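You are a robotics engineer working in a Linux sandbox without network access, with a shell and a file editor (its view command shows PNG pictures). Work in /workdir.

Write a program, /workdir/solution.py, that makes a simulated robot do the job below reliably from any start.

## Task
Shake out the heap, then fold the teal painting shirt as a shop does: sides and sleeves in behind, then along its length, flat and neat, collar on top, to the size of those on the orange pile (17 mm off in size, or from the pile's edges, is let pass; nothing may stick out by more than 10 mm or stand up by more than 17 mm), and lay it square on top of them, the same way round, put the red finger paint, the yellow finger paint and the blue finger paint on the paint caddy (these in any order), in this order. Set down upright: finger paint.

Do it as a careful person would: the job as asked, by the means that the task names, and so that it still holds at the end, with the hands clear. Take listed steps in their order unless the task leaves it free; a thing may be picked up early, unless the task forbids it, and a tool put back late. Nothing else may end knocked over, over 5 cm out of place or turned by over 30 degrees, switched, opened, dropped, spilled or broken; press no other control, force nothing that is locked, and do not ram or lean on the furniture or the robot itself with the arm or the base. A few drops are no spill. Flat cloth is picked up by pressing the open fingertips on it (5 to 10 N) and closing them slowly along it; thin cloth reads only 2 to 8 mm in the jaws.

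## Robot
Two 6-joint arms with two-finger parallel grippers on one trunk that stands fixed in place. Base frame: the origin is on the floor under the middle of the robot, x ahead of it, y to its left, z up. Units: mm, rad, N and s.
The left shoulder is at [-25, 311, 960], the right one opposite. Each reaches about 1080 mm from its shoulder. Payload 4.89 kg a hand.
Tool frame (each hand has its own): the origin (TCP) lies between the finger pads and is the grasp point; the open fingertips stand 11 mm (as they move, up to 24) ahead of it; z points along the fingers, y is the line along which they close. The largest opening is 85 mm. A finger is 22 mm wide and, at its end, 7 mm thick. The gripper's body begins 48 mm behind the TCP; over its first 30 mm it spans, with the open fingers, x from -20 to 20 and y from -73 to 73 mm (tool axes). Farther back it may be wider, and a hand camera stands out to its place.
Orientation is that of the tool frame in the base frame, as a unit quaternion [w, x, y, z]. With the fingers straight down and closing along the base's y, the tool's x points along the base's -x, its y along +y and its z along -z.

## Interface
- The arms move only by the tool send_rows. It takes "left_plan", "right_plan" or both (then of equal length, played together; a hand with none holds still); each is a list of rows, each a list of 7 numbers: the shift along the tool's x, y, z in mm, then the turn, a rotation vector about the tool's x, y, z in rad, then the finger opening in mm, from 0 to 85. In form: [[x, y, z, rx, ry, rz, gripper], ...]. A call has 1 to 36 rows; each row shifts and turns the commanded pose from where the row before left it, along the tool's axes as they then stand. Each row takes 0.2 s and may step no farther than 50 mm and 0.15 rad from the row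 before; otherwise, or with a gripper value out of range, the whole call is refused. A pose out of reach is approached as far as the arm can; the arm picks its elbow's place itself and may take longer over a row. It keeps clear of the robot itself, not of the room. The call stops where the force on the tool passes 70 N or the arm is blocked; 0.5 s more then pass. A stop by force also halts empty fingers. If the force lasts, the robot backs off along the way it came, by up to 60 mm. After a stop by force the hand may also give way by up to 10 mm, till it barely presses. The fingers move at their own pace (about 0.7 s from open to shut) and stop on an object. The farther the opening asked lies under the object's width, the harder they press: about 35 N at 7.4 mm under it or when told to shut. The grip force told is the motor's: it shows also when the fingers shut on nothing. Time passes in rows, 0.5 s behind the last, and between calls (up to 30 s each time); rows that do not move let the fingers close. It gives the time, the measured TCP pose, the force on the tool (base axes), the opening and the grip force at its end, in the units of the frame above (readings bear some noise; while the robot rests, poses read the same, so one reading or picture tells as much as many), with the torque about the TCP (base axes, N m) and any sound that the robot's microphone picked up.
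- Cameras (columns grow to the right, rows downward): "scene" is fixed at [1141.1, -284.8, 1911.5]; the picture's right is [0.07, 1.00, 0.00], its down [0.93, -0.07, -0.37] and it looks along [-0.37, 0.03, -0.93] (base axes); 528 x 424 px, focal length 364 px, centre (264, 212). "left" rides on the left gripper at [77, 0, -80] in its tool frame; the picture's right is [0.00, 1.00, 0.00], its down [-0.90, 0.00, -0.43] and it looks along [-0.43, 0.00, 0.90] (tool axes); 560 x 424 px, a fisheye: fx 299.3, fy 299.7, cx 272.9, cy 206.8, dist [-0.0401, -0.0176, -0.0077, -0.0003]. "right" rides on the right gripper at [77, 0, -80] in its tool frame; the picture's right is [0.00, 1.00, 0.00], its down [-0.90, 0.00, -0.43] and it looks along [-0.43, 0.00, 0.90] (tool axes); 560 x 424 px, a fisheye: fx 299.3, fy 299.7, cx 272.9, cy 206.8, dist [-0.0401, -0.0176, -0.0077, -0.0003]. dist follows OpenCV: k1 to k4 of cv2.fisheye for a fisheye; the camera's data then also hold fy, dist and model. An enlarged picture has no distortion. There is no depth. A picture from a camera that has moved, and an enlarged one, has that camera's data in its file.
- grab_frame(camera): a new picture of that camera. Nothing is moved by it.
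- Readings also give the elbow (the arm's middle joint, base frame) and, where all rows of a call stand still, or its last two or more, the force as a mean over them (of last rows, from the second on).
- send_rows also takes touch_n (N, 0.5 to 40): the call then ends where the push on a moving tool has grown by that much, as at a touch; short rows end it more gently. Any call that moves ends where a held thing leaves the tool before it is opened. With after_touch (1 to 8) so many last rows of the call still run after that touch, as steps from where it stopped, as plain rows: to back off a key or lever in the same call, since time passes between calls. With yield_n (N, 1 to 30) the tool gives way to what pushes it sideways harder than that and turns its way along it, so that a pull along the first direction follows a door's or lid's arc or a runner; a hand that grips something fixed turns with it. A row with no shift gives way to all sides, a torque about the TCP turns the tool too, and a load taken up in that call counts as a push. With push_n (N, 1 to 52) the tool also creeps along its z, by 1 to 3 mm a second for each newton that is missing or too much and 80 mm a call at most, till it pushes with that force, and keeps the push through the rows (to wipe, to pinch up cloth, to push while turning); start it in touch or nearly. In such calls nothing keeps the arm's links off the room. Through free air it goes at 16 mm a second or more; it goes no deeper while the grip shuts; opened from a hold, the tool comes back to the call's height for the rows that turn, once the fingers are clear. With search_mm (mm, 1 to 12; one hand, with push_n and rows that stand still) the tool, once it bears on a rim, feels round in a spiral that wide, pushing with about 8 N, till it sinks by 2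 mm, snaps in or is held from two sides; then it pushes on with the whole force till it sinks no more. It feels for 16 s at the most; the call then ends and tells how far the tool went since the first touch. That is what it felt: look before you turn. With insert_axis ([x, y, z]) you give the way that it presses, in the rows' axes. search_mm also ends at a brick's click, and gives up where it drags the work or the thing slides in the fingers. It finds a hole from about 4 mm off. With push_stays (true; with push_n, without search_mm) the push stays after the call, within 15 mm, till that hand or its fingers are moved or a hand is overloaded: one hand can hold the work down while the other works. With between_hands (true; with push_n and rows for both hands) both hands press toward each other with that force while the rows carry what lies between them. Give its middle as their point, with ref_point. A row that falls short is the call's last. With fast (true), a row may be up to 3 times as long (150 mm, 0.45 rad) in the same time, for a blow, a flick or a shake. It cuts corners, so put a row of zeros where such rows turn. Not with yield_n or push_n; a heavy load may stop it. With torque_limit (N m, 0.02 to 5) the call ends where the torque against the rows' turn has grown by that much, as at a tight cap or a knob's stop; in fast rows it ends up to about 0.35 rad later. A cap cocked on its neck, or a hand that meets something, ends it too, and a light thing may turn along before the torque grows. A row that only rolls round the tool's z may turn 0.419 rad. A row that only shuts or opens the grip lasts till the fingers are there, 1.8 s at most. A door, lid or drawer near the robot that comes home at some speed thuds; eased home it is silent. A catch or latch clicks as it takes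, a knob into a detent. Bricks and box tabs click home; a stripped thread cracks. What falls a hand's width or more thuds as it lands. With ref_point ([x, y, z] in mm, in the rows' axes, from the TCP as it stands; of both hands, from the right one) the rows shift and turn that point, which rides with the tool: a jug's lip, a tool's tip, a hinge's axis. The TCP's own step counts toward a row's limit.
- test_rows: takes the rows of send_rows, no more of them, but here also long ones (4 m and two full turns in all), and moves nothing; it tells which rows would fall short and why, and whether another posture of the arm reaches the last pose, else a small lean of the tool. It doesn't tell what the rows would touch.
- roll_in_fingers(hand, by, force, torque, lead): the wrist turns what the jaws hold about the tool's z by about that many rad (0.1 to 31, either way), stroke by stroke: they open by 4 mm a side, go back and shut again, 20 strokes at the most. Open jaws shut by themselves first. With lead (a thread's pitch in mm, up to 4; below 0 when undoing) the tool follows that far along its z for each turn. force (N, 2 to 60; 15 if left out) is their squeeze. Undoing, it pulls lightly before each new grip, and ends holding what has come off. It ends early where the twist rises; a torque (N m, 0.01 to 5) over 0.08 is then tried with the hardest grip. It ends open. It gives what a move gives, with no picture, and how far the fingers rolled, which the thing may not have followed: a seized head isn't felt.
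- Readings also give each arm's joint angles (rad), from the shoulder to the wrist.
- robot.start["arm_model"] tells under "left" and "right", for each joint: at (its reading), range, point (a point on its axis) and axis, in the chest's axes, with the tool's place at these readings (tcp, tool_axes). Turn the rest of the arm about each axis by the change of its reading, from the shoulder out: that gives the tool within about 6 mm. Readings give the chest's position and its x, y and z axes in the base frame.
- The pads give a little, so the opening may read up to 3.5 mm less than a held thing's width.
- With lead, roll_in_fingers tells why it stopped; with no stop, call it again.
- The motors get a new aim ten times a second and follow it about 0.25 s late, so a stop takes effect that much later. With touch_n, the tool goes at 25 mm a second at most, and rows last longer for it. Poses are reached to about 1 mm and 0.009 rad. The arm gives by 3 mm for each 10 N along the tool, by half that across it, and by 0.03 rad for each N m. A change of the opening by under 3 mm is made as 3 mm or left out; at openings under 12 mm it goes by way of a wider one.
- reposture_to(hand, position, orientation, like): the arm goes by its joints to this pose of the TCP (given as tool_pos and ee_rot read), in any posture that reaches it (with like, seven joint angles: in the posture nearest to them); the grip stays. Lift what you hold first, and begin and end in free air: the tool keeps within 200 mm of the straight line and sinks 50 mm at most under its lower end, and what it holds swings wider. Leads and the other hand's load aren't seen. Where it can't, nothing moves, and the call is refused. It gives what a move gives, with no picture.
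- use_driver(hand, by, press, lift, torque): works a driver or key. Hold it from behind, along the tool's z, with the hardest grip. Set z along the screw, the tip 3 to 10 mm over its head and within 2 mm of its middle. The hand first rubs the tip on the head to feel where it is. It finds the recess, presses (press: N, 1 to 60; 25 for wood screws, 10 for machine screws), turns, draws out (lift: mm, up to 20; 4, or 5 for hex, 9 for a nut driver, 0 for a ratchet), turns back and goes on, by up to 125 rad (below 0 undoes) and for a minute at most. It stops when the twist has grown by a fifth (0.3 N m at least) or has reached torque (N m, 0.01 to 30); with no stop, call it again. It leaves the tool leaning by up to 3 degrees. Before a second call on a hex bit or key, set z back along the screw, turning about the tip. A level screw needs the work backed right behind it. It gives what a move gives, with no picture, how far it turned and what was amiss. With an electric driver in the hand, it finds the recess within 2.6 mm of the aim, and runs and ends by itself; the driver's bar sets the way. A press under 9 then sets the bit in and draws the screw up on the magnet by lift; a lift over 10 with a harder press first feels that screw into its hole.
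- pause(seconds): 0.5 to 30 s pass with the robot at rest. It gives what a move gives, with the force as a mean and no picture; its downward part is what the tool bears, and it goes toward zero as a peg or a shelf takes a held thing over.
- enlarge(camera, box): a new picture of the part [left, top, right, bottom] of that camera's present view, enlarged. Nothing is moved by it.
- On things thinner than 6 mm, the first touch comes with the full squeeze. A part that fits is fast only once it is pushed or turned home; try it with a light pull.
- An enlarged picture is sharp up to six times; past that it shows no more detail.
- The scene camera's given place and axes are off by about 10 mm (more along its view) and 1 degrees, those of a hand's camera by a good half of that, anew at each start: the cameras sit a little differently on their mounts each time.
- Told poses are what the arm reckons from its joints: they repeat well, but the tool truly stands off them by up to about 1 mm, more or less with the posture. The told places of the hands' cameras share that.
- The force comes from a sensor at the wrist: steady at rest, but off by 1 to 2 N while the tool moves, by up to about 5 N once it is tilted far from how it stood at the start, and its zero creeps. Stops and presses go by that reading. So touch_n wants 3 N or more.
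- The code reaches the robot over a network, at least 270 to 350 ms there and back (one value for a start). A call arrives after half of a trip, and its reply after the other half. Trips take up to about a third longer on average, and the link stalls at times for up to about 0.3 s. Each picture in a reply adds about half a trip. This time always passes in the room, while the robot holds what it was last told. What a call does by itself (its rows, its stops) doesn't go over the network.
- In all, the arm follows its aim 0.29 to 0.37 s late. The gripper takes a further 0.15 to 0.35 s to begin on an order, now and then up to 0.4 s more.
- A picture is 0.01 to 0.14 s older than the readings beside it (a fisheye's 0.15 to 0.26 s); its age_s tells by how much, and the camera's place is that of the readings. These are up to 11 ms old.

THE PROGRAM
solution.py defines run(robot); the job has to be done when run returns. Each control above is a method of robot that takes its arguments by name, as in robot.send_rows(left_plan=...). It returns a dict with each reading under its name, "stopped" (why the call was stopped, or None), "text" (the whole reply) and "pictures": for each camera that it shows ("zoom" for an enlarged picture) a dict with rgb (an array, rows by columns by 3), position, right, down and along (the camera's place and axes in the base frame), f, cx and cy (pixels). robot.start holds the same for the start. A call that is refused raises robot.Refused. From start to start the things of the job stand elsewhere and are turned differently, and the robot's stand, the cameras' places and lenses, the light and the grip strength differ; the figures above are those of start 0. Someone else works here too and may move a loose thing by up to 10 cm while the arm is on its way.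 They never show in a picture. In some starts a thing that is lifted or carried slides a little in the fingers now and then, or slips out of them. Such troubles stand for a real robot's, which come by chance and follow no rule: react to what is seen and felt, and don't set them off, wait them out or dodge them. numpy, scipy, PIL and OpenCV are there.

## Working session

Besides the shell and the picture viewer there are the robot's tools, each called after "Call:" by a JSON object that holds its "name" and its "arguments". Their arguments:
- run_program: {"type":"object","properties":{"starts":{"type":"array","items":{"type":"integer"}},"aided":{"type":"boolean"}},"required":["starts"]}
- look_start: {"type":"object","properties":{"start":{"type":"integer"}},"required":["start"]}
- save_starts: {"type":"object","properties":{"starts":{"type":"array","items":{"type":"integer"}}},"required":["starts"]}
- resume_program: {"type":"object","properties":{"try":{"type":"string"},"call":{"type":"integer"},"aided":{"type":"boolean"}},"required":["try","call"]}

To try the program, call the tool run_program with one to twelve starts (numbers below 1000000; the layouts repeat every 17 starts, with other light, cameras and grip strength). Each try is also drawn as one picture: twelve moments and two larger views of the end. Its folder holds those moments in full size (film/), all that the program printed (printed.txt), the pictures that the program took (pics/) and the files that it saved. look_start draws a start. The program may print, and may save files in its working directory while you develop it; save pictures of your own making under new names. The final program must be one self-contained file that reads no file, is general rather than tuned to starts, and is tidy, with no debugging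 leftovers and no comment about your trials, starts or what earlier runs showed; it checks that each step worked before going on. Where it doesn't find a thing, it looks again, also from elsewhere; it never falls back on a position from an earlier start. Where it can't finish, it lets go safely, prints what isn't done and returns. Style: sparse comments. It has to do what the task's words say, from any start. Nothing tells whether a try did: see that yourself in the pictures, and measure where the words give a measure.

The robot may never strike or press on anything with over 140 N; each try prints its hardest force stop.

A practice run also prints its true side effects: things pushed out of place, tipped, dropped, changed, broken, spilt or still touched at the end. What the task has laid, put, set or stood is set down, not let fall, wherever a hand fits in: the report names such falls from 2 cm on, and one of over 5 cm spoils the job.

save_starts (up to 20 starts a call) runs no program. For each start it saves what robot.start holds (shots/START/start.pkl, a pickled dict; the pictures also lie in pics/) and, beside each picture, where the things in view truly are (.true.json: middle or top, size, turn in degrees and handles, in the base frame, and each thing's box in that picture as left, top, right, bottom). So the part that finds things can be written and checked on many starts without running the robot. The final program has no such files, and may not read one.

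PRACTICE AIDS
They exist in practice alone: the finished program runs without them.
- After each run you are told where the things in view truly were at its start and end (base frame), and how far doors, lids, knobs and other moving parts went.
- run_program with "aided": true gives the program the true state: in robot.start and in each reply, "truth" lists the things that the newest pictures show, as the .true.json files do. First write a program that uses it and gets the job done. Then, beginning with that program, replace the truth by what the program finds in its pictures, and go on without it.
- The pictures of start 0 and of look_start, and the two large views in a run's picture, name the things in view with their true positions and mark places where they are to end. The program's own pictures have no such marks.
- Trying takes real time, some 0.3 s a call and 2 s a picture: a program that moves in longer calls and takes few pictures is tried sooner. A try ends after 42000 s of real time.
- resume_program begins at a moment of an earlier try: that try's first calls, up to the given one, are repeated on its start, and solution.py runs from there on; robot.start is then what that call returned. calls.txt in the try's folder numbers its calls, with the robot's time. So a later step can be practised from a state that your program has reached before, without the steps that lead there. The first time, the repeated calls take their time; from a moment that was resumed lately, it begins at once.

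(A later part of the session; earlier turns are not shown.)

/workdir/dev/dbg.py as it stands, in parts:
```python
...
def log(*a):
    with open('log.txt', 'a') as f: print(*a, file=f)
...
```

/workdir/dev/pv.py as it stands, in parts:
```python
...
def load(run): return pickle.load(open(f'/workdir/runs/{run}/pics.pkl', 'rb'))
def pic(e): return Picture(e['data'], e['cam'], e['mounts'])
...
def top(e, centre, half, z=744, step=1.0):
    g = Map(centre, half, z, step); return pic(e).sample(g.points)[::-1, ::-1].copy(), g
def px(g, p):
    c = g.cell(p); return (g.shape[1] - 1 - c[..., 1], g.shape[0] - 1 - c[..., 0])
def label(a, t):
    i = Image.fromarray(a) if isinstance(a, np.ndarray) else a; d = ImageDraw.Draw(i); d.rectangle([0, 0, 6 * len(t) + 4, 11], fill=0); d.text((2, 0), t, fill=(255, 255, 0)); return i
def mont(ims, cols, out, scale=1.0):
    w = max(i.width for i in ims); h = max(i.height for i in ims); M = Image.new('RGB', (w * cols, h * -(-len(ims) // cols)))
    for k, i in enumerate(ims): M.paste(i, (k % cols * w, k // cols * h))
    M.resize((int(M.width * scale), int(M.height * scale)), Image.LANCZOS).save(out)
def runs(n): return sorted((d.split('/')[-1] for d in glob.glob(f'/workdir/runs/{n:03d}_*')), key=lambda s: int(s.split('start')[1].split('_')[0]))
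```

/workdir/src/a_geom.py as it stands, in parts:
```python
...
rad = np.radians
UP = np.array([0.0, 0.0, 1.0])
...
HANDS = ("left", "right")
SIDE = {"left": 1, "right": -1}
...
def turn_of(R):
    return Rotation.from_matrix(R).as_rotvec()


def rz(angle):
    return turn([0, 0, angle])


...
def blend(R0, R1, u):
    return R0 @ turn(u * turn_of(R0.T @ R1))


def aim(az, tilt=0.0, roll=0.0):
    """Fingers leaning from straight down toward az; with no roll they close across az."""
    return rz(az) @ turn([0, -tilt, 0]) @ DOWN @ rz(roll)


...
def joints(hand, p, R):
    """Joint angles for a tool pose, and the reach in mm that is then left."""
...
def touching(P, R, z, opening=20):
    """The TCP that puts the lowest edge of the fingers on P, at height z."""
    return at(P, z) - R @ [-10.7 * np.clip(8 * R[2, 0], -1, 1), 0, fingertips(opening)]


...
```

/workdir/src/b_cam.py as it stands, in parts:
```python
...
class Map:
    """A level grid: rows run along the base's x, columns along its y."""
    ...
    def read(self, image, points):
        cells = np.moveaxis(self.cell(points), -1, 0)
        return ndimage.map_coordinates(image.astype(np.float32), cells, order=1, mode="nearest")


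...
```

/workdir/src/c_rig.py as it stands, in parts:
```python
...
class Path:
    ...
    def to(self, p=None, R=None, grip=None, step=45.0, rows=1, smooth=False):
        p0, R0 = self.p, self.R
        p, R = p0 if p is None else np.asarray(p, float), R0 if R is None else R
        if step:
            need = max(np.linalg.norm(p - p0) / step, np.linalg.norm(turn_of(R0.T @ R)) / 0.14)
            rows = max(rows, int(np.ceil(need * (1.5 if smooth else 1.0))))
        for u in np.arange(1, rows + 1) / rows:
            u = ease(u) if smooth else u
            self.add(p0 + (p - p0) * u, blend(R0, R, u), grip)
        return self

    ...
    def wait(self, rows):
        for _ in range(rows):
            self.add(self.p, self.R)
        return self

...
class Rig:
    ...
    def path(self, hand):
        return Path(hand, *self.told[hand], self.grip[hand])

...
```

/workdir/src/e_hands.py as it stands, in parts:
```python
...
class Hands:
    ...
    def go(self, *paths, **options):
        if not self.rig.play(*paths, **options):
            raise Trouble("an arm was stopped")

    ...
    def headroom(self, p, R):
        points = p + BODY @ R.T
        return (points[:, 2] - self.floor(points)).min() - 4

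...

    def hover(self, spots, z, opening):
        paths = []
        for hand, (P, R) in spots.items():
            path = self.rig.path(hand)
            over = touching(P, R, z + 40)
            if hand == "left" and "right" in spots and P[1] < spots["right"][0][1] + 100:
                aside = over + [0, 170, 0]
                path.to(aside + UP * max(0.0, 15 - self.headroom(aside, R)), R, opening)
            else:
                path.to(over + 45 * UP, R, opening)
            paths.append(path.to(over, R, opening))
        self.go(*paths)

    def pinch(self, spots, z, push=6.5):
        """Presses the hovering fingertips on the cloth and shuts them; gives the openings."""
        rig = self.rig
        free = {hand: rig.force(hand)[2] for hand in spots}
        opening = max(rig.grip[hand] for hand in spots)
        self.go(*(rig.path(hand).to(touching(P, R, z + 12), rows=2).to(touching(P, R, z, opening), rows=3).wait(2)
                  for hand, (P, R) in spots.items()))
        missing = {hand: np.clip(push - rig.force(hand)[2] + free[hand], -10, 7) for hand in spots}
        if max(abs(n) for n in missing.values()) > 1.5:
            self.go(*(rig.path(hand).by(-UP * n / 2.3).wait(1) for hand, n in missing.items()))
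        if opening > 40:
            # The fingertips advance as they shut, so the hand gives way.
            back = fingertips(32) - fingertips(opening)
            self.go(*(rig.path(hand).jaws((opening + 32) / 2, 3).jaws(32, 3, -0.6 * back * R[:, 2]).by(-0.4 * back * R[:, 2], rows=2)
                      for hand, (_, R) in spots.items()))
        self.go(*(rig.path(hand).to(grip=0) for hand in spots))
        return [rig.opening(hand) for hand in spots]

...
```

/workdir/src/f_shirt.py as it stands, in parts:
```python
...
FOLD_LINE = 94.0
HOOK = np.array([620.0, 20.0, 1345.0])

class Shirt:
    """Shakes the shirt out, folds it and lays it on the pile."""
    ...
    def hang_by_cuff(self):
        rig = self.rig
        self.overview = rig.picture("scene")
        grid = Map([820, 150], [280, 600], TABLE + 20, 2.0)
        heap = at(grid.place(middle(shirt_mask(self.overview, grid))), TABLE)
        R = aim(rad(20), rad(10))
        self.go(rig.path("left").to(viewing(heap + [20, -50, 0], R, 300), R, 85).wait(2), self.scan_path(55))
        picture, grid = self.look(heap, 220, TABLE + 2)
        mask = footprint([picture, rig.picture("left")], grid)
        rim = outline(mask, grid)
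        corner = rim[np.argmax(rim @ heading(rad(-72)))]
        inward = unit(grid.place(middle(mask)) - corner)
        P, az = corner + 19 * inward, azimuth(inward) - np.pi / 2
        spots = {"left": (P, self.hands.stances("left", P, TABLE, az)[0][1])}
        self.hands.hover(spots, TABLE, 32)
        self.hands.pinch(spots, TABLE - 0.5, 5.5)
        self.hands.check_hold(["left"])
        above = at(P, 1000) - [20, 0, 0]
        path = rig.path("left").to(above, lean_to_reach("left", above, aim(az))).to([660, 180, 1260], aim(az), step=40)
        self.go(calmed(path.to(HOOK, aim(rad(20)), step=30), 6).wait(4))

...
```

```bash
cd /workdir && cat > dev/sub.py <<'E'
def sub(p, *pairs):
    p = p if p.startswith('/') else '/workdir/' + p; s=open(p).read()
    for a,b in zip(pairs[::2],pairs[1::2]):
        assert s.count(a)==1,(p,a,s.count(a)); s=s.replace(a,b)
    open(p,'w').write(s)
def between(p, a, b, new):
    p = '/workdir/' + p; s=open(p).read(); i=s.index(a); j=s.index(b, i+1) if b else len(s); open(p,'w').write(s[:i]+new+s[j:])
E
python3 - <<'E'
exec(open('/workdir/dev/sub.py').read())
exec(open('/workdir/src/a_geom.py').read())
for h in HANDS: print(h,[round(joints(h,np.array([700,0,900.]),aim(0)@rz(a))[0][6],2) for a in (0,.5)])
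sub('src/c_rig.py','''        if step:
            need = max(np.linalg.norm(p - p0) / step, np.linalg.norm(turn_of(R0.T @ R)) / 0.14)
''','''        roll = 0.0
        if step:
            # A large roll goes the way that the wrist's range allows.
            roll = joints(self.hand, p0, R0)[0][6] - joints(self.hand, p, R)[0][6]
            roll = SIDE[self.hand] * roll if abs(roll) > 2.5 else 0.0
            R = R @ rz(-roll)
            need = max(np.linalg.norm(p - p0) / step, np.linalg.norm(turn_of(R0.T @ R) + roll * UP) / 0.14)
''','blend(R0, R, u), grip)','blend(R0, R, u) @ rz(roll * u), grip)')
sub('src/f_shirt.py','aim(rad(20)), step=30','aim(rad(20), rad(30)), step=30','.to([660, 180, 1260], aim(az), step=40)','.to([660, 180, 1260], aim(az, rad(20)), step=40)',"HOOK = np.array([620.0, 20.0, 1345.0])","HOOK = np.array([630.0, 20.0, 1340.0])")
between('src/e_hands.py','    def hover','    def pinch','''    def hover(self, spots, z, opening):
        paths = {}
        for hand in sorted(spots, reverse=True):
            (P, R), path = spots[hand], self.rig.path(hand)
            over = touching(P, R, z + 40)
            if "right" in paths and P[1] < spots["right"][0][1] + 100:
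                aside = over + [0, 170, 0]
                path.to(aside + UP * max(0.0, 15 - self.headroom(aside, R)), R, opening)
                path.wait(len(paths["right"].rows) - len(path.rows) - 3)
            else:
                path.to(over + 45 * UP, R, opening)
            paths[hand] = path.to(over, R, opening)
        self.go(*paths.values())

''')
E
dev/mk.sh dev/e11.py && python3 dev/dry.py all
cat > dev/tspots.py <<'E'
exec(open('/workdir/dev/pv.py').read()); exec(open('/workdir/src/e_hands.py').read()); exec(open('/workdir/src/f_shirt.py').read())
class Stop(Exception): pass
ims=[]
for tag in sys.argv[2].split(','):
  for r in runs(int(sys.argv[1])):
    n=r.split('start')[1]; es=[e for e in load(r) if e['tag']==tag and e['zoom']]
    if not es or len(sys.argv)>3 and n not in sys.argv[3].split(','): continue
    e=es[0]; s=Shirt.__new__(Shirt); w=[l for l in open(f'/workdir/runs/{r}/log.txt') if l.startswith('edge')][0].split(); s.edge=float(w[1]); s.right=float(w[3])
    s.look=lambda c,h,z=744:(pic(e),Map(c,h,z))
    def pb(points,*a): raise Stop(points)
    s.pinch_both=pb
    try: getattr(s,tag)()
    except Stop as x: P=x.args[0]
    except Trouble as x: P=[]; print(n,x)
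    a,g=top(e,[s.edge+190,s.right-190],[220,300]); im=label(a,n); d=ImageDraw.Draw(im)
    for p in P: x,y=px(g,p); d.ellipse([x-4,y-4,x+4,y+4],fill='red')
    ims.append(im)
mont(ims,4,'/workdir/pics/st.png',0.55)
E
python3 dev/tspots.py 15 fold_sides,fold_onto_pile 34,35,37,38,43,47
```

```text
left [np.float64(0.4), np.float64(-0.1)]
right [np.float64(0.4), np.float64(0.9)]
# 0 t 141 
# 1 t 141 
# 2 t 143 
# 3 t 141 
   SPARE turn_over left 30 / 44 -3 [975, -135, 799] [ 0.42  1.65  0.    0.    2.45  1.56 -1.15] -3
   SPARE turn_over right 32 / 44 0 [987, -448, 828] [-0.17  1.41  0.    0.06  1.51  1.57 -1.75] 0
# 4 t 143 
# 5 t 142 
# 6 t 145 
# 7 t 142 
   SPARE turn_over left 32 / 44 0 [983, 72, 827] [ 0.22  1.48  0.    0.    1.76  1.57 -1.35] 0
# 8 t 142 
# 9 t 141 
# 10 t 142 
# 11 t 144 
# 12 t 142 
# 13 t 144 
# 14 t 141 
   SPARE turn_over left 32 / 44 0 [932, -70, 840] [ 0.38  1.48  0.    0.    1.83  1.57 -1.19] 0
# 15 t 141 
   SPARE turn_over left 32 / 44 -2 [981, 10, 845] [ 0.29  1.48  0.    0.    1.87  1.57 -1.29] -2
# 16 t 141 
```

View /workdir/pics/st.png

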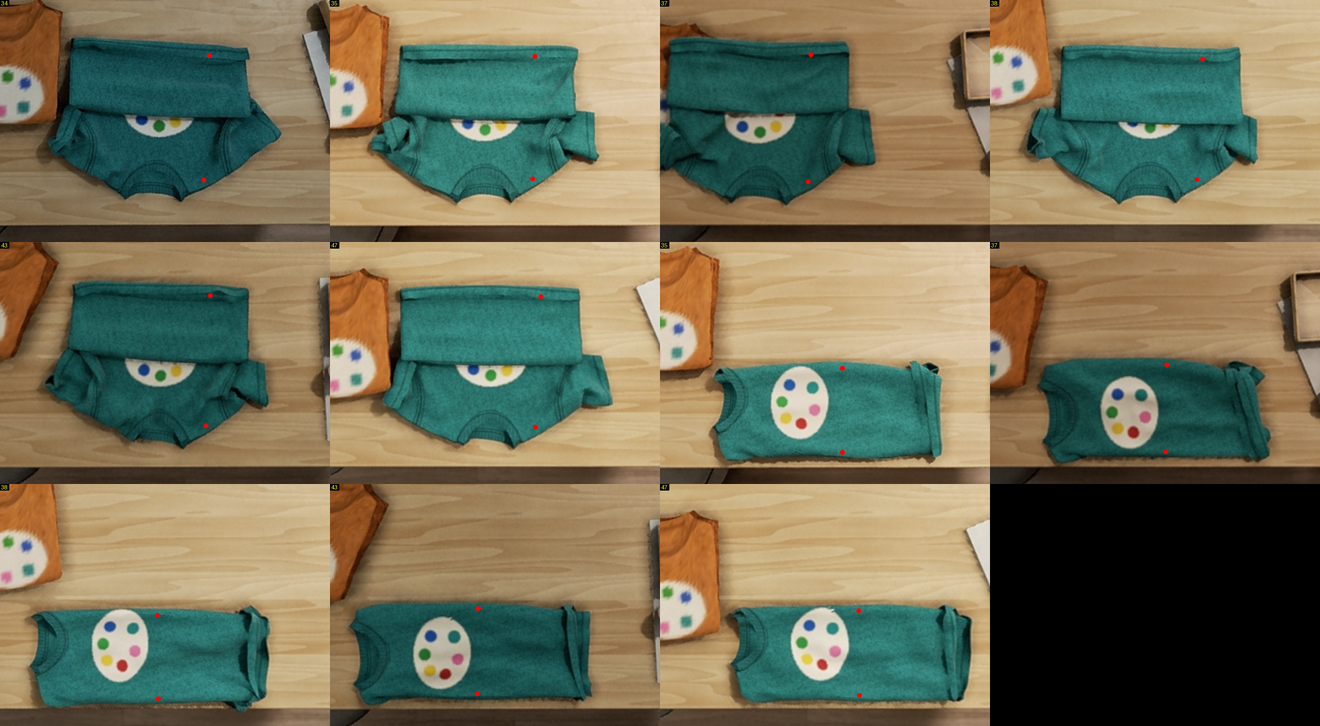

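Call:
{"name": "run_program", "arguments": {"starts": [51,52,53,54,55,56,57,58,59,61,62,65], "aided": true}}

```text
start 51: the program ran to its end; ended at 50 s after 31 calls; force stops 0; side effects: paint shirt is still touched; picture: runs/016_start51/film.png
truly, at the start (base frame, mm): teal painting shirt middle [737.0, 237.0, 772.0], its own corners (two of the hem, then the upper outer ends) [[652.0, 223.0, 742.0], [729.0, 241.0, 741.0], [783.0, 137.0, 741.0], [681.0, 311.0, 741.0]], the middle of its top edge [826.0, 207.0, 742.0], 21% lying open; finger paint middle [767.0, -667.0, 772.0], turned -73.0 degrees; paint caddy middle [957.0, -681.0, 761.0], turned 20.0 degrees; finger paint middle [787.0, -749.0, 772.0], turned -73.0 degrees; finger paint middle [666.0, -760.0, 769.0], turned -111.0 degrees
truly, at the end (base frame, mm): teal painting shirt middle [655.0, 37.0, 1077.0], its own corners (two of the hem, then the upper outer ends) [[604.0, 45.0, 858.0], [703.0, 49.0, 1017.0], [646.0, 25.0, 1317.0], [702.0, 48.0, 880.0]], the middle of its top edge [615.0, -10.0, 1099.0], 10% lying open; finger paint middle [767.0, -667.0, 772.0], turned -73.0 degrees; paint caddy middle [957.0, -681.0, 761.0], turned 20.0 degrees; finger paint middle [787.0, -749.0, 772.0], turned -73.0 degrees; finger paint middle [666.0, -760.0, 769.0], turned -111.0 degrees; folded painting shirt middle [891.0, -37.0, 771.0], turned -90.0 degrees; folded painting shirt middle [902.0, -45.0, 750.0], turned -92.0 degrees

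start 52: the program ran to its end; ended at 66 s after 33 calls; force stops 0; side effects: paint shirt is still touched; picture: runs/016_start52/film.png
truly, at the start (base frame, mm): teal painting shirt middle [866.0, 495.0, 772.0], its own corners (two of the hem, then the upper outer ends) [[781.0, 479.0, 742.0], [858.0, 499.0, 741.0], [914.0, 396.0, 741.0], [809.0, 568.0, 741.0]], the middle of its top edge [956.0, 467.0, 742.0], 20% lying open; finger paint middle [833.0, -443.0, 772.0], turned -97.0 degrees; paint caddy middle [1002.0, -512.0, 761.0], turned -17.0 degrees; finger paint middle [825.0, -535.0, 772.0], turned -80.0 degrees; finger paint middle [757.0, -474.0, 772.0], turned -97.0 degrees; paint board middle [868.0, -489.0, 743.0], turned -97.0 degrees
truly, at the end (base frame, mm): teal painting shirt middle [567.0, -103.0, 1007.0], its own corners (two of the hem, then the upper outer ends) [[581.0, -281.0, 835.0], [561.0, 23.0, 794.0], [572.0, 116.0, 1113.0], [559.0, -293.0, 1112.0]], the middle of its top edge [550.0, -94.0, 1007.0], 20% lying open; finger paint middle [833.0, -443.0, 772.0], turned -97.0 degrees; paint caddy middle [1002.0, -512.0, 761.0], turned -17.0 degrees; finger paint middle [825.0, -535.0, 772.0], turned -80.0 degrees; finger paint middle [757.0, -474.0, 772.0], turned -97.0 degrees

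start 53: the program ran to its end; ended at 52 s after 31 calls; force stops 0; side effects: paint shirt is still touched; picture: runs/016_start53/film.png
truly, at the start (base frame, mm): teal painting shirt middle [747.0, 443.0, 772.0], its own corners (two of the hem, then the upper outer ends) [[660.0, 436.0, 742.0], [739.0, 448.0, 741.0], [785.0, 340.0, 741.0], [697.0, 522.0, 741.0]], the middle of its top edge [833.0, 407.0, 742.0], 21% lying open; finger paint middle [770.0, -502.0, 772.0], turned -99.0 degrees; paint caddy middle [947.0, -587.0, 761.0], turned -26.0 degrees; finger paint middle [768.0, -584.0, 772.0], turned 72.0 degrees; finger paint middle [692.0, -531.0, 772.0], turned -99.0 degrees; paint board middle [803.0, -550.0, 743.0], turned -99.0 degrees
truly, at the end (base frame, mm): teal painting shirt middle [656.0, 36.0, 1071.0], its own corners (two of the hem, then the upper outer ends) [[605.0, 58.0, 853.0], [684.0, 54.0, 1011.0], [641.0, 25.0, 1324.0], [697.0, 32.0, 872.0]], the middle of its top edge [618.0, -3.0, 1091.0], 10% lying open; finger paint middle [770.0, -502.0, 772.0], turned -99.0 degrees; paint caddy middle [947.0, -587.0, 761.0], turned -26.0 degrees; folded painting shirt middle [907.0, 173.0, 771.0], turned -84.0 degrees; folded painting shirt middle [921.0, 169.0, 750.0], turned -87.0 degrees

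start 54: the program ran to its end; ended at 52 s after 31 calls; force stops 0; side effects: paint shirt is still touched; picture: runs/016_start54/film.png
truly, at the start (base frame, mm): teal painting shirt middle [861.0, 192.0, 772.0], its own corners (two of the hem, then the upper outer ends) [[777.0, 173.0, 742.0], [853.0, 195.0, 741.0], [914.0, 95.0, 741.0], [801.0, 263.0, 741.0]], the middle of its top edge [952.0, 168.0, 742.0], 20% lying open; finger paint middle [779.0, -731.0, 772.0], turned -67.0 degrees; paint caddy middle [933.0, -715.0, 761.0], turned 94.0 degrees; finger paint middle [807.0, -811.0, 772.0], turned -67.0 degrees; finger paint middle [726.0, -816.0, 772.0], turned 31.0 degrees
truly, at the end (base frame, mm): teal painting shirt middle [657.0, 36.0, 1073.0], its own corners (two of the hem, then the upper outer ends) [[623.0, 48.0, 858.0], [700.0, 3.0, 1015.0], [645.0, 26.0, 1323.0], [706.0, 39.0, 876.0]], the middle of its top edge [625.0, 1.0, 1090.0], 10% lying open; finger paint middle [779.0, -731.0, 772.0], turned -67.0 degrees; paint caddy middle [933.0, -715.0, 761.0], turned 94.0 degrees; finger paint middle [807.0, -811.0, 772.0], turned -67.0 degrees; finger paint middle [726.0, -816.0, 772.0], turned 31.0 degrees; folded painting shirt middle [901.0, -95.0, 771.0], turned -97.0 degrees; folded painting shirt middle [910.0, -111.0, 750.0], turned -100.0 degrees

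start 55: the program ran to its end; ended at 65 s after 33 calls; force stops 0; side effects: paint shirt is still touched; picture: runs/016_start55/film.png
truly, at the start (base frame, mm): teal painting shirt middle [735.0, 435.0, 772.0], its own corners (two of the hem, then the upper outer ends) [[650.0, 420.0, 742.0], [727.0, 438.0, 741.0], [783.0, 335.0, 741.0], [678.0, 509.0, 741.0]], the middle of its top edge [824.0, 406.0, 742.0], 21% lying open; finger paint middle [741.0, -501.0, 772.0], turned -84.0 degrees; paint caddy middle [944.0, -533.0, 760.0], turned 70.0 degrees; finger paint middle [744.0, -585.0, 772.0], turned -84.0 degrees; finger paint middle [673.0, -548.0, 772.0], turned -84.0 degrees; paint board middle [785.0, -539.0, 743.0], turned -84.0 degrees
truly, at the end (base frame, mm): teal painting shirt middle [517.0, -113.0, 1008.0], its own corners (two of the hem, then the upper outer ends) [[524.0, -290.0, 836.0], [515.0, 11.0, 796.0], [522.0, 106.0, 1114.0], [509.0, -309.0, 1108.0]], the middle of its top edge [503.0, -106.0, 1005.0], 18% lying open; finger paint middle [741.0, -501.0, 772.0], turned -84.0 degrees; paint caddy middle [944.0, -533.0, 760.0], turned 70.0 degrees; finger paint middle [744.0, -585.0, 772.0], turned -84.0 degrees; finger paint middle [673.0, -548.0, 772.0], turned -84.0 degrees

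start 56: the program ran to its end; ended at 61 s after 34 calls; force stops 0; side effects: paint shirt is still touched; picture: runs/016_start56/film.png
truly, at the start (base frame, mm): teal painting shirt middle [789.0, 138.0, 772.0], its own corners (two of the hem, then the upper outer ends) [[702.0, 131.0, 742.0], [781.0, 143.0, 741.0], [828.0, 35.0, 741.0], [738.0, 217.0, 741.0]], the middle of its top edge [876.0, 103.0, 742.0], 21% lying open; finger paint middle [776.0, -796.0, 772.0], turned -80.0 degrees; paint caddy middle [929.0, -868.0, 761.0], turned -69.0 degrees; finger paint middle [773.0, -866.0, 772.0], turned -163.0 degrees; finger paint middle [595.0, -793.0, 759.0], turned 88.0 degrees
truly, at the end (base frame, mm): teal painting shirt middle [508.0, -365.0, 1006.0], its own corners (two of the hem, then the upper outer ends) [[499.0, -597.0, 1113.0], [521.0, -423.0, 945.0], [520.0, -171.0, 1119.0], [508.0, -487.0, 805.0]], the middle of its top edge [550.0, -256.0, 891.0], 16% lying open; finger paint middle [776.0, -796.0, 772.0], turned -80.0 degrees; paint caddy middle [929.0, -868.0, 761.0], turned -69.0 degrees; finger paint middle [773.0, -866.0, 772.0], turned -163.0 degrees; finger paint middle [595.0, -793.0, 759.0], turned 88.0 degrees

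start 57: the program ran to its end; ended at 67 s after 33 calls; force stops 0; side effects: paint shirt is still touched; picture: runs/016_start57/film.png
truly, at the start (base frame, mm): teal painting shirt middle [748.0, 143.0, 772.0], its own corners (two of the hem, then the upper outer ends) [[663.0, 130.0, 742.0], [740.0, 147.0, 741.0], [793.0, 42.0, 741.0], [694.0, 218.0, 741.0]], the middle of its top edge [837.0, 112.0, 742.0], 20% lying open; finger paint middle [736.0, -816.0, 772.0], turned -80.0 degrees; paint caddy middle [917.0, -851.0, 761.0], turned 50.0 degrees; finger paint middle [746.0, -899.0, 772.0], turned -80.0 degrees; finger paint middle [643.0, -857.0, 772.0], turned -31.0 degrees
truly, at the end (base frame, mm): teal painting shirt middle [512.0, -378.0, 1014.0], its own corners (two of the hem, then the upper outer ends) [[511.0, -549.0, 841.0], [515.0, -251.0, 804.0], [523.0, -165.0, 1115.0], [503.0, -575.0, 1100.0]], the middle of its top edge [500.0, -373.0, 1008.0], 19% lying open; finger paint middle [736.0, -816.0, 772.0], turned -80.0 degrees; paint caddy middle [917.0, -851.0, 761.0], turned 50.0 degrees; finger paint middle [746.0, -899.0, 772.0], turned -80.0 degrees; finger paint middle [643.0, -857.0, 772.0], turned -31.0 degrees

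start 58: the program ran to its end; ended at 66 s after 33 calls; force stops 0; side effects: paint shirt is still touched; picture: runs/016_start58/film.png
truly, at the start (base frame, mm): teal painting shirt middle [791.0, 491.0, 772.0], its own corners (two of the hem, then the upper outer ends) [[707.0, 469.0, 742.0], [783.0, 494.0, 741.0], [847.0, 396.0, 741.0], [728.0, 560.0, 741.0]], the middle of its top edge [883.0, 470.0, 742.0], 20% lying open; finger paint middle [820.0, -420.0, 772.0], turned 118.0 degrees; paint caddy middle [992.0, -460.0, 761.0], turned -66.0 degrees; finger paint middle [828.0, -525.0, 772.0], turned 102.0 degrees; finger paint middle [718.0, -490.0, 772.0], turned 100.0 degrees; paint board middle [861.0, -464.0, 743.0], turned -75.0 degrees
truly, at the end (base frame, mm): teal painting shirt middle [561.0, -111.0, 1004.0], its own corners (two of the hem, then the upper outer ends) [[572.0, -299.0, 845.0], [558.0, 1.0, 785.0], [566.0, 107.0, 1103.0], [567.0, -296.0, 1100.0]], the middle of its top edge [555.0, -95.0, 1003.0], 21% lying open; finger paint middle [820.0, -420.0, 772.0], turned 118.0 degrees; paint caddy middle [992.0, -460.0, 761.0], turned -66.0 degrees; finger paint middle [828.0, -525.0, 772.0], turned 102.0 degrees; finger paint middle [718.0, -490.0, 772.0], turned 100.0 degrees

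start 59: the program ran to its end; ended at 67 s after 33 calls; force stops 0; side effects: paint shirt is still touched; picture: runs/016_start59/film.png
truly, at the start (base frame, mm): teal painting shirt middle [802.0, 238.0, 772.0], its own corners (two of the hem, then the upper outer ends) [[716.0, 232.0, 742.0], [794.0, 243.0, 741.0], [839.0, 135.0, 741.0], [753.0, 318.0, 741.0]], the middle of its top edge [888.0, 201.0, 742.0], 21% lying open; finger paint middle [736.0, -733.0, 772.0], turned -7.0 degrees; paint caddy middle [873.0, -754.0, 761.0], turned -126.0 degrees; finger paint middle [725.0, -792.0, 772.0], turned -92.0 degrees; finger paint middle [649.0, -728.0, 772.0], turned 156.0 degrees
truly, at the end (base frame, mm): teal painting shirt middle [511.0, -317.0, 1013.0], its own corners (two of the hem, then the upper outer ends) [[518.0, -488.0, 837.0], [511.0, -185.0, 804.0], [519.0, -108.0, 1113.0], [500.0, -523.0, 1106.0]], the middle of its top edge [487.0, -308.0, 1005.0], 18% lying open; finger paint middle [736.0, -733.0, 772.0], turned -7.0 degrees; paint caddy middle [873.0, -754.0, 761.0], turned -126.0 degrees; finger paint middle [725.0, -792.0, 772.0], turned -92.0 degrees; finger paint middle [649.0, -728.0, 772.0], turned 156.0 degrees

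start 61: the program ran to its end; ended at 51 s after 32 calls; force stops 0; side effects: paint shirt is still touched; picture: runs/016_start61/film.png
truly, at the start (base frame, mm): teal painting shirt middle [850.0, 389.0, 772.0], its own corners (two of the hem, then the upper outer ends) [[765.0, 371.0, 742.0], [841.0, 392.0, 741.0], [901.0, 291.0, 741.0], [790.0, 461.0, 741.0]], the middle of its top edge [940.0, 363.0, 742.0], 21% lying open; finger paint middle [819.0, -537.0, 772.0], turned -110.0 degrees; paint caddy middle [911.0, -600.0, 761.0], turned -121.0 degrees; finger paint middle [786.0, -614.0, 772.0], turned -110.0 degrees; finger paint middle [699.0, -552.0, 772.0], turned 154.0 degrees; folded painting shirt middle [899.0, 123.0, 771.0], turned -99.0 degrees; folded painting shirt middle [907.0, 108.0, 750.0], turned -102.0 degrees
truly, at the end (base frame, mm): teal painting shirt middle [653.0, 34.0, 1071.0], its own corners (two of the hem, then the upper outer ends) [[605.0, 41.0, 856.0], [683.0, 15.0, 1012.0], [646.0, 8.0, 1313.0], [704.0, 46.0, 866.0]], the middle of its top edge [617.0, -17.0, 1079.0], 10% lying open; paint caddy middle [911.0, -600.0, 761.0], turned -121.0 degrees; folded painting shirt middle [899.0, 123.0, 771.0], turned -99.0 degrees; folded painting shirt middle [907.0, 108.0, 750.0], turned -102.0 degrees

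start 62: the program ran to its end; ended at 55 s after 32 calls; force stops 0; side effects: paint shirt is still touched; picture: runs/016_start62/film.png
truly, at the start (base frame, mm): teal painting shirt middle [817.0, 239.0, 772.0], its own corners (two of the hem, then the upper outer ends) [[734.0, 215.0, 742.0], [808.0, 242.0, 741.0], [875.0, 145.0, 741.0], [752.0, 306.0, 741.0]], the middle of its top edge [909.0, 220.0, 742.0], 20% lying open; finger paint middle [752.0, -688.0, 772.0], turned -82.0 degrees; paint caddy middle [954.0, -719.0, 761.0], turned -12.0 degrees; finger paint middle [780.0, -766.0, 772.0], turned 47.0 degrees; finger paint middle [606.0, -757.0, 760.0], turned -91.0 degrees
truly, at the end (base frame, mm): teal painting shirt middle [657.0, 35.0, 1066.0], its own corners (two of the hem, then the upper outer ends) [[609.0, 42.0, 846.0], [646.0, -12.0, 1004.0], [650.0, 27.0, 1319.0], [704.0, 38.0, 870.0]], the middle of its top edge [612.0, -2.0, 1094.0], 10% lying open; finger paint middle [752.0, -688.0, 772.0], turned -82.0 degrees; paint caddy middle [954.0, -719.0, 761.0], turned -12.0 degrees; finger paint middle [780.0, -766.0, 772.0], turned 47.0 degrees; finger paint middle [606.0, -757.0, 760.0], turned -91.0 degrees; folded painting shirt middle [837.0, -50.0, 771.0], turned -105.0 degrees; folded painting shirt middle [844.0, -62.0, 750.0], turned -107.0 degrees

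start 65: the program ran to its end; ended at 65 s after 34 calls; force stops 0; side effects: paint shirt is still touched; picture: runs/016_start65/film.png
truly, at the start (base frame, mm): teal painting shirt middle [787.0, 341.0, 772.0], its own corners (two of the hem, then the upper outer ends) [[703.0, 322.0, 742.0], [779.0, 344.0, 741.0], [839.0, 243.0, 741.0], [728.0, 412.0, 741.0]], the middle of its top edge [878.0, 316.0, 742.0], 21% lying open; finger paint middle [757.0, -604.0, 772.0], turned 29.0 degrees; paint caddy middle [925.0, -622.0, 761.0], turned -106.0 degrees; finger paint middle [756.0, -699.0, 772.0], turned -81.0 degrees; finger paint middle [683.0, -666.0, 772.0], turned -81.0 degrees; folded painting shirt middle [886.0, 71.0, 771.0], turned -104.0 degrees; folded painting shirt middle [893.0, 60.0, 750.0], turned -107.0 degrees
truly, at the end (base frame, mm): teal painting shirt middle [512.0, -256.0, 1001.0], its own corners (two of the hem, then the upper outer ends) [[511.0, -436.0, 836.0], [516.0, -141.0, 782.0], [518.0, -39.0, 1101.0], [504.0, -442.0, 1110.0]], the middle of its top edge [496.0, -242.0, 1007.0], 20% lying open; finger paint middle [757.0, -604.0, 772.0], turned 29.0 degrees; paint caddy middle [925.0, -622.0, 761.0], turned -106.0 degrees; finger paint middle [756.0, -699.0, 772.0], turned -81.0 degrees; finger paint middle [683.0, -666.0, 772.0], turned -81.0 degrees
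```

```bash
cd /workdir; cat > dev/lg.sh <<'E'
#!/bin/bash
# lg.sh run start from-pattern [width]
sed -n "/$3/,\$p" /workdir/runs/$(printf %03d $1)_start$2/log.txt | grep -v ' grab ' | sed 's/ r[0-9]* t=[0-9.]*//; s/ send / /' | cut -c1-${4:-190}
E
chmod +x dev/lg.sh; for s in 51 52 56 61 62; do echo "## $s"; dev/lg.sh 16 $s '-> find_free' 230; done; for s in 53 54 55 57 58 59 65; do echo "## $s"; tail -4 runs/016_start$s/log.txt | grep -v grab | cut -c1-150; done
```

```text
## 51
  -> find_free_cuff [[709.43865059  58.80166691 874.75427592]
 [603.49900391  44.05097511 863.74880891]]
   SPARE take_free_cuff right 2 / 7 -72 [793, -11, 945] [ 0.15  1.38  0.    0.    0.42  0.83 -2.7 ] -72
30 |r[762,-97,910]F[-3,-1,-2]o60.4 T[604,45,858][703,49,1017][646,25,1317][702,48,880][615,-10,1099] 0.1 1337
   SHORT take_free_cuff [[716, 53, 899]]
TROUBLE an arm was stopped
## 52
  -> find_free_cuff [[665.73156452 -27.11846878 846.36912035]
 [658.90354783  62.28845473 832.5700343 ]]
30 |r[664,-36,870]F[2,-1,3]o60.1 T[654,59,828][659,-10,987][644,25,1318][657,-11,856][601,65,1083] 0.09 1326
31 |r[663,-36,870]F[2,-2,3]o3.5 T[651,60,828][665,-11,987][644,25,1318][661,-11,858][602,64,1083] 0.09 1326
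== shake_and_spread
32 |l[572,113,1140]F[0,0,0]o3.3|r[560,-294,1140]F[0,0,0]o3.5 T[576,-280,835][562,23,794][572,116,1113][559,-293,1112][549,-94,1007] 0.2 1152
   SHORT shake_and_spread [[572, 113, 1140], [572, -297, 1140]]
TROUBLE an arm was stopped
## 56
  -> find_free_cuff [[603.21421367  30.12340632 861.55974906]
 [700.34923343  64.71948824 866.10056232]]
31 |r[596,25,885]F[-1,-3,1]o60.3 T[604,29,857][692,18,1012][638,23,1321][700,51,870][617,-14,1082] 0.1 1339
32 |r[596,25,885]F[-1,-3,1]o2.4 T[605,36,853][692,19,1012][638,23,1321][699,51,870][617,-14,1082] 0.1 1339
== shake_and_spread
33 |l[520,-170,1139]F[0,0,0]o2.7|r[499,-575,1140]F[1,1,1]o2.4 T[498,-597,1113][519,-423,945][520,-171,1119][499,-487,805][546,-256,891] 0.16 1162
   SHORT shake_and_spread [[521, -170, 1140], [521, -580, 1140]]
TROUBLE an arm was stopped
## 61
  -> find_free_cuff [[705.15228566  58.74776065 861.8082428 ]
 [605.35220914  41.16588921 860.77426391]]
   SPARE take_free_cuff right 2 / 7 -66 [788, -11, 933] [ 0.15  1.39  0.    0.    0.43  0.83 -2.7 ] -66
31 |r[762,-96,909]F[0,0,-3]o60.5 T[605,41,856][684,14,1012][646,8,1313][704,46,867][617,-17,1079] 0.1 1336
   SHORT take_free_cuff [[712, 53, 886]]
TROUBLE an arm was stopped
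## 62
  -> find_free_cuff [[716.32601605  46.4645845  863.43337719]
 [608.02613274  42.02308152 851.49299631]]
   SPARE take_free_cuff right 1 / 6 -74 [800, -23, 934] [ 0.13  1.39  0.    0.    0.43  0.84 -2.71] -74
31 |r[763,-98,910]F[1,-2,4]o60.5 T[609,42,846][646,-12,1004][650,27,1319][704,38,870][612,-2,1094] 0.1 1332
   SHORT take_free_cuff [[723, 41, 888]]
TROUBLE an arm was stopped
## 53
   SPARE take_free_cuff right 1 / 6 -63 [789, -28, 937] [ 0.13  1.39  0.    0.    0.42  0.84 -2.71] -63
30 send r45 t=51.9 |r[762,-97,910]F[1,1,2]o60.4 T[605,58,853][684,54,1012][641,25,1324][697,32,873][618,-4,1091] 0.1 1336
   SHORT take_free_cuff [[713, 36, 891]]
TROUBLE an arm was stopped
## 54
   SPARE take_free_cuff right 1 / 6 -70 [794, -19, 941] [ 0.14  1.38  0.    0.    0.42  0.83 -2.7 ] -70
30 send r30 t=50.9 |r[763,-97,910]F[1,2,-2]o60.5 T[623,48,858][700,3,1015][645,26,1323][706,39,876][625,1,1090] 0.1 1339
   SHORT take_free_cuff [[717, 45, 894]]
TROUBLE an arm was stopped
## 55
32 send r198 t=64.5 |l[522,102,1140]F[0,0,-1]o3.6|r[509,-304,1140]F[0,0,-1]o4.0 T[519,-290,836][509,11,796][522,106,1114][509,-310,1109][502,-106,1005
   SHORT shake_and_spread [[522, 102, 1140], [522, -308, 1140]]
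TROUBLE an arm was stopped
## 57
32 send r269 t=66.7 |l[522,-170,1140]F[0,0,0]o3.0|r[500,-574,1139]F[1,0,-1]o4.2 T[511,-549,841][512,-251,804][523,-165,1115][503,-575,1100][499,-373,1
   SHORT shake_and_spread [[523, -170, 1140], [523, -580, 1140]]
TROUBLE an arm was stopped
## 58
32 send r177 t=65.2 |l[568,116,1140]F[0,0,0]o2.1|r[557,-291,1140]F[0,0,-1]o3.9 T[577,-298,846][557,1,785][566,107,1103][568,-296,1100][556,-95,1003] 0
   SHORT shake_and_spread [[569, 116, 1140], [569, -294, 1140]]
TROUBLE an arm was stopped
## 59
32 send r238 t=66.2 |l[519,-112,1141]F[0,0,0]o2.7|r[500,-517,1139]F[0,1,0]o4.5 T[514,-487,837][506,-184,804][519,-108,1114][500,-523,1107][488,-307,10
   SHORT shake_and_spread [[520, -112, 1140], [520, -522, 1140]]
TROUBLE an arm was stopped
## 65
33 send r168 t=64.7 |l[521,-29,1140]F[0,0,0]o3.6|r[505,-434,1139]F[0,0,-1]o3.6 T[509,-436,836][507,-141,782][518,-40,1101][504,-443,1110][497,-242,100
   SHORT shake_and_spread [[522, -29, 1140], [522, -439, 1140]]
TROUBLE an arm was stopped
```

```bash
cd /workdir && ls dev src runs | head -120
```

```text
dev:
arms.py
dbg.py
dry.py
e1.py
e10.py
e11.py
e2.py
e3.py
e4.py
e5.py
e6.py
e7.py
e8.py
e9.py
hook.py
kin.py
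lg.sh
lib0.py
mk.sh
mont.py
mounts005.pkl
pk.py
pv.py
stages.py
starts.py
sub.py
tcal.py
tcuff.py
top.py
tpile.py
tspots.py
x1.py
x2.py
x3.py
x4.py

runs:
002_start0
003_start16
003_start2
003_start4
003_start7
004_start0
004_start1
004_start12
004_start14
004_start16
004_start2
004_start4
004_start5
004_start9
005_start17
005_start20
005_start22
005_start24
005_start28
005_start30
005_start31
006_start0
007_start0
008_start0
009_start0
009_start1
009_start12
009_start14
009_start2
009_start9
010_start0
011_start0
012_start0
013_start0
014_start0
015_start34
015_start35
015_start36
015_start37
015_start38
015_start39
015_start40
015_start41
015_start42
015_start43
015_start45
015_start47
016_start51
016_start52
016_start53
016_start54
016_start55
016_start56
016_start57
016_start58
016_start59
016_start61
016_start62
016_start65

src:
a_geom.py
b_cam.py
c_rig.py
d_find.py
e_hands.py
f_shirt.py
```

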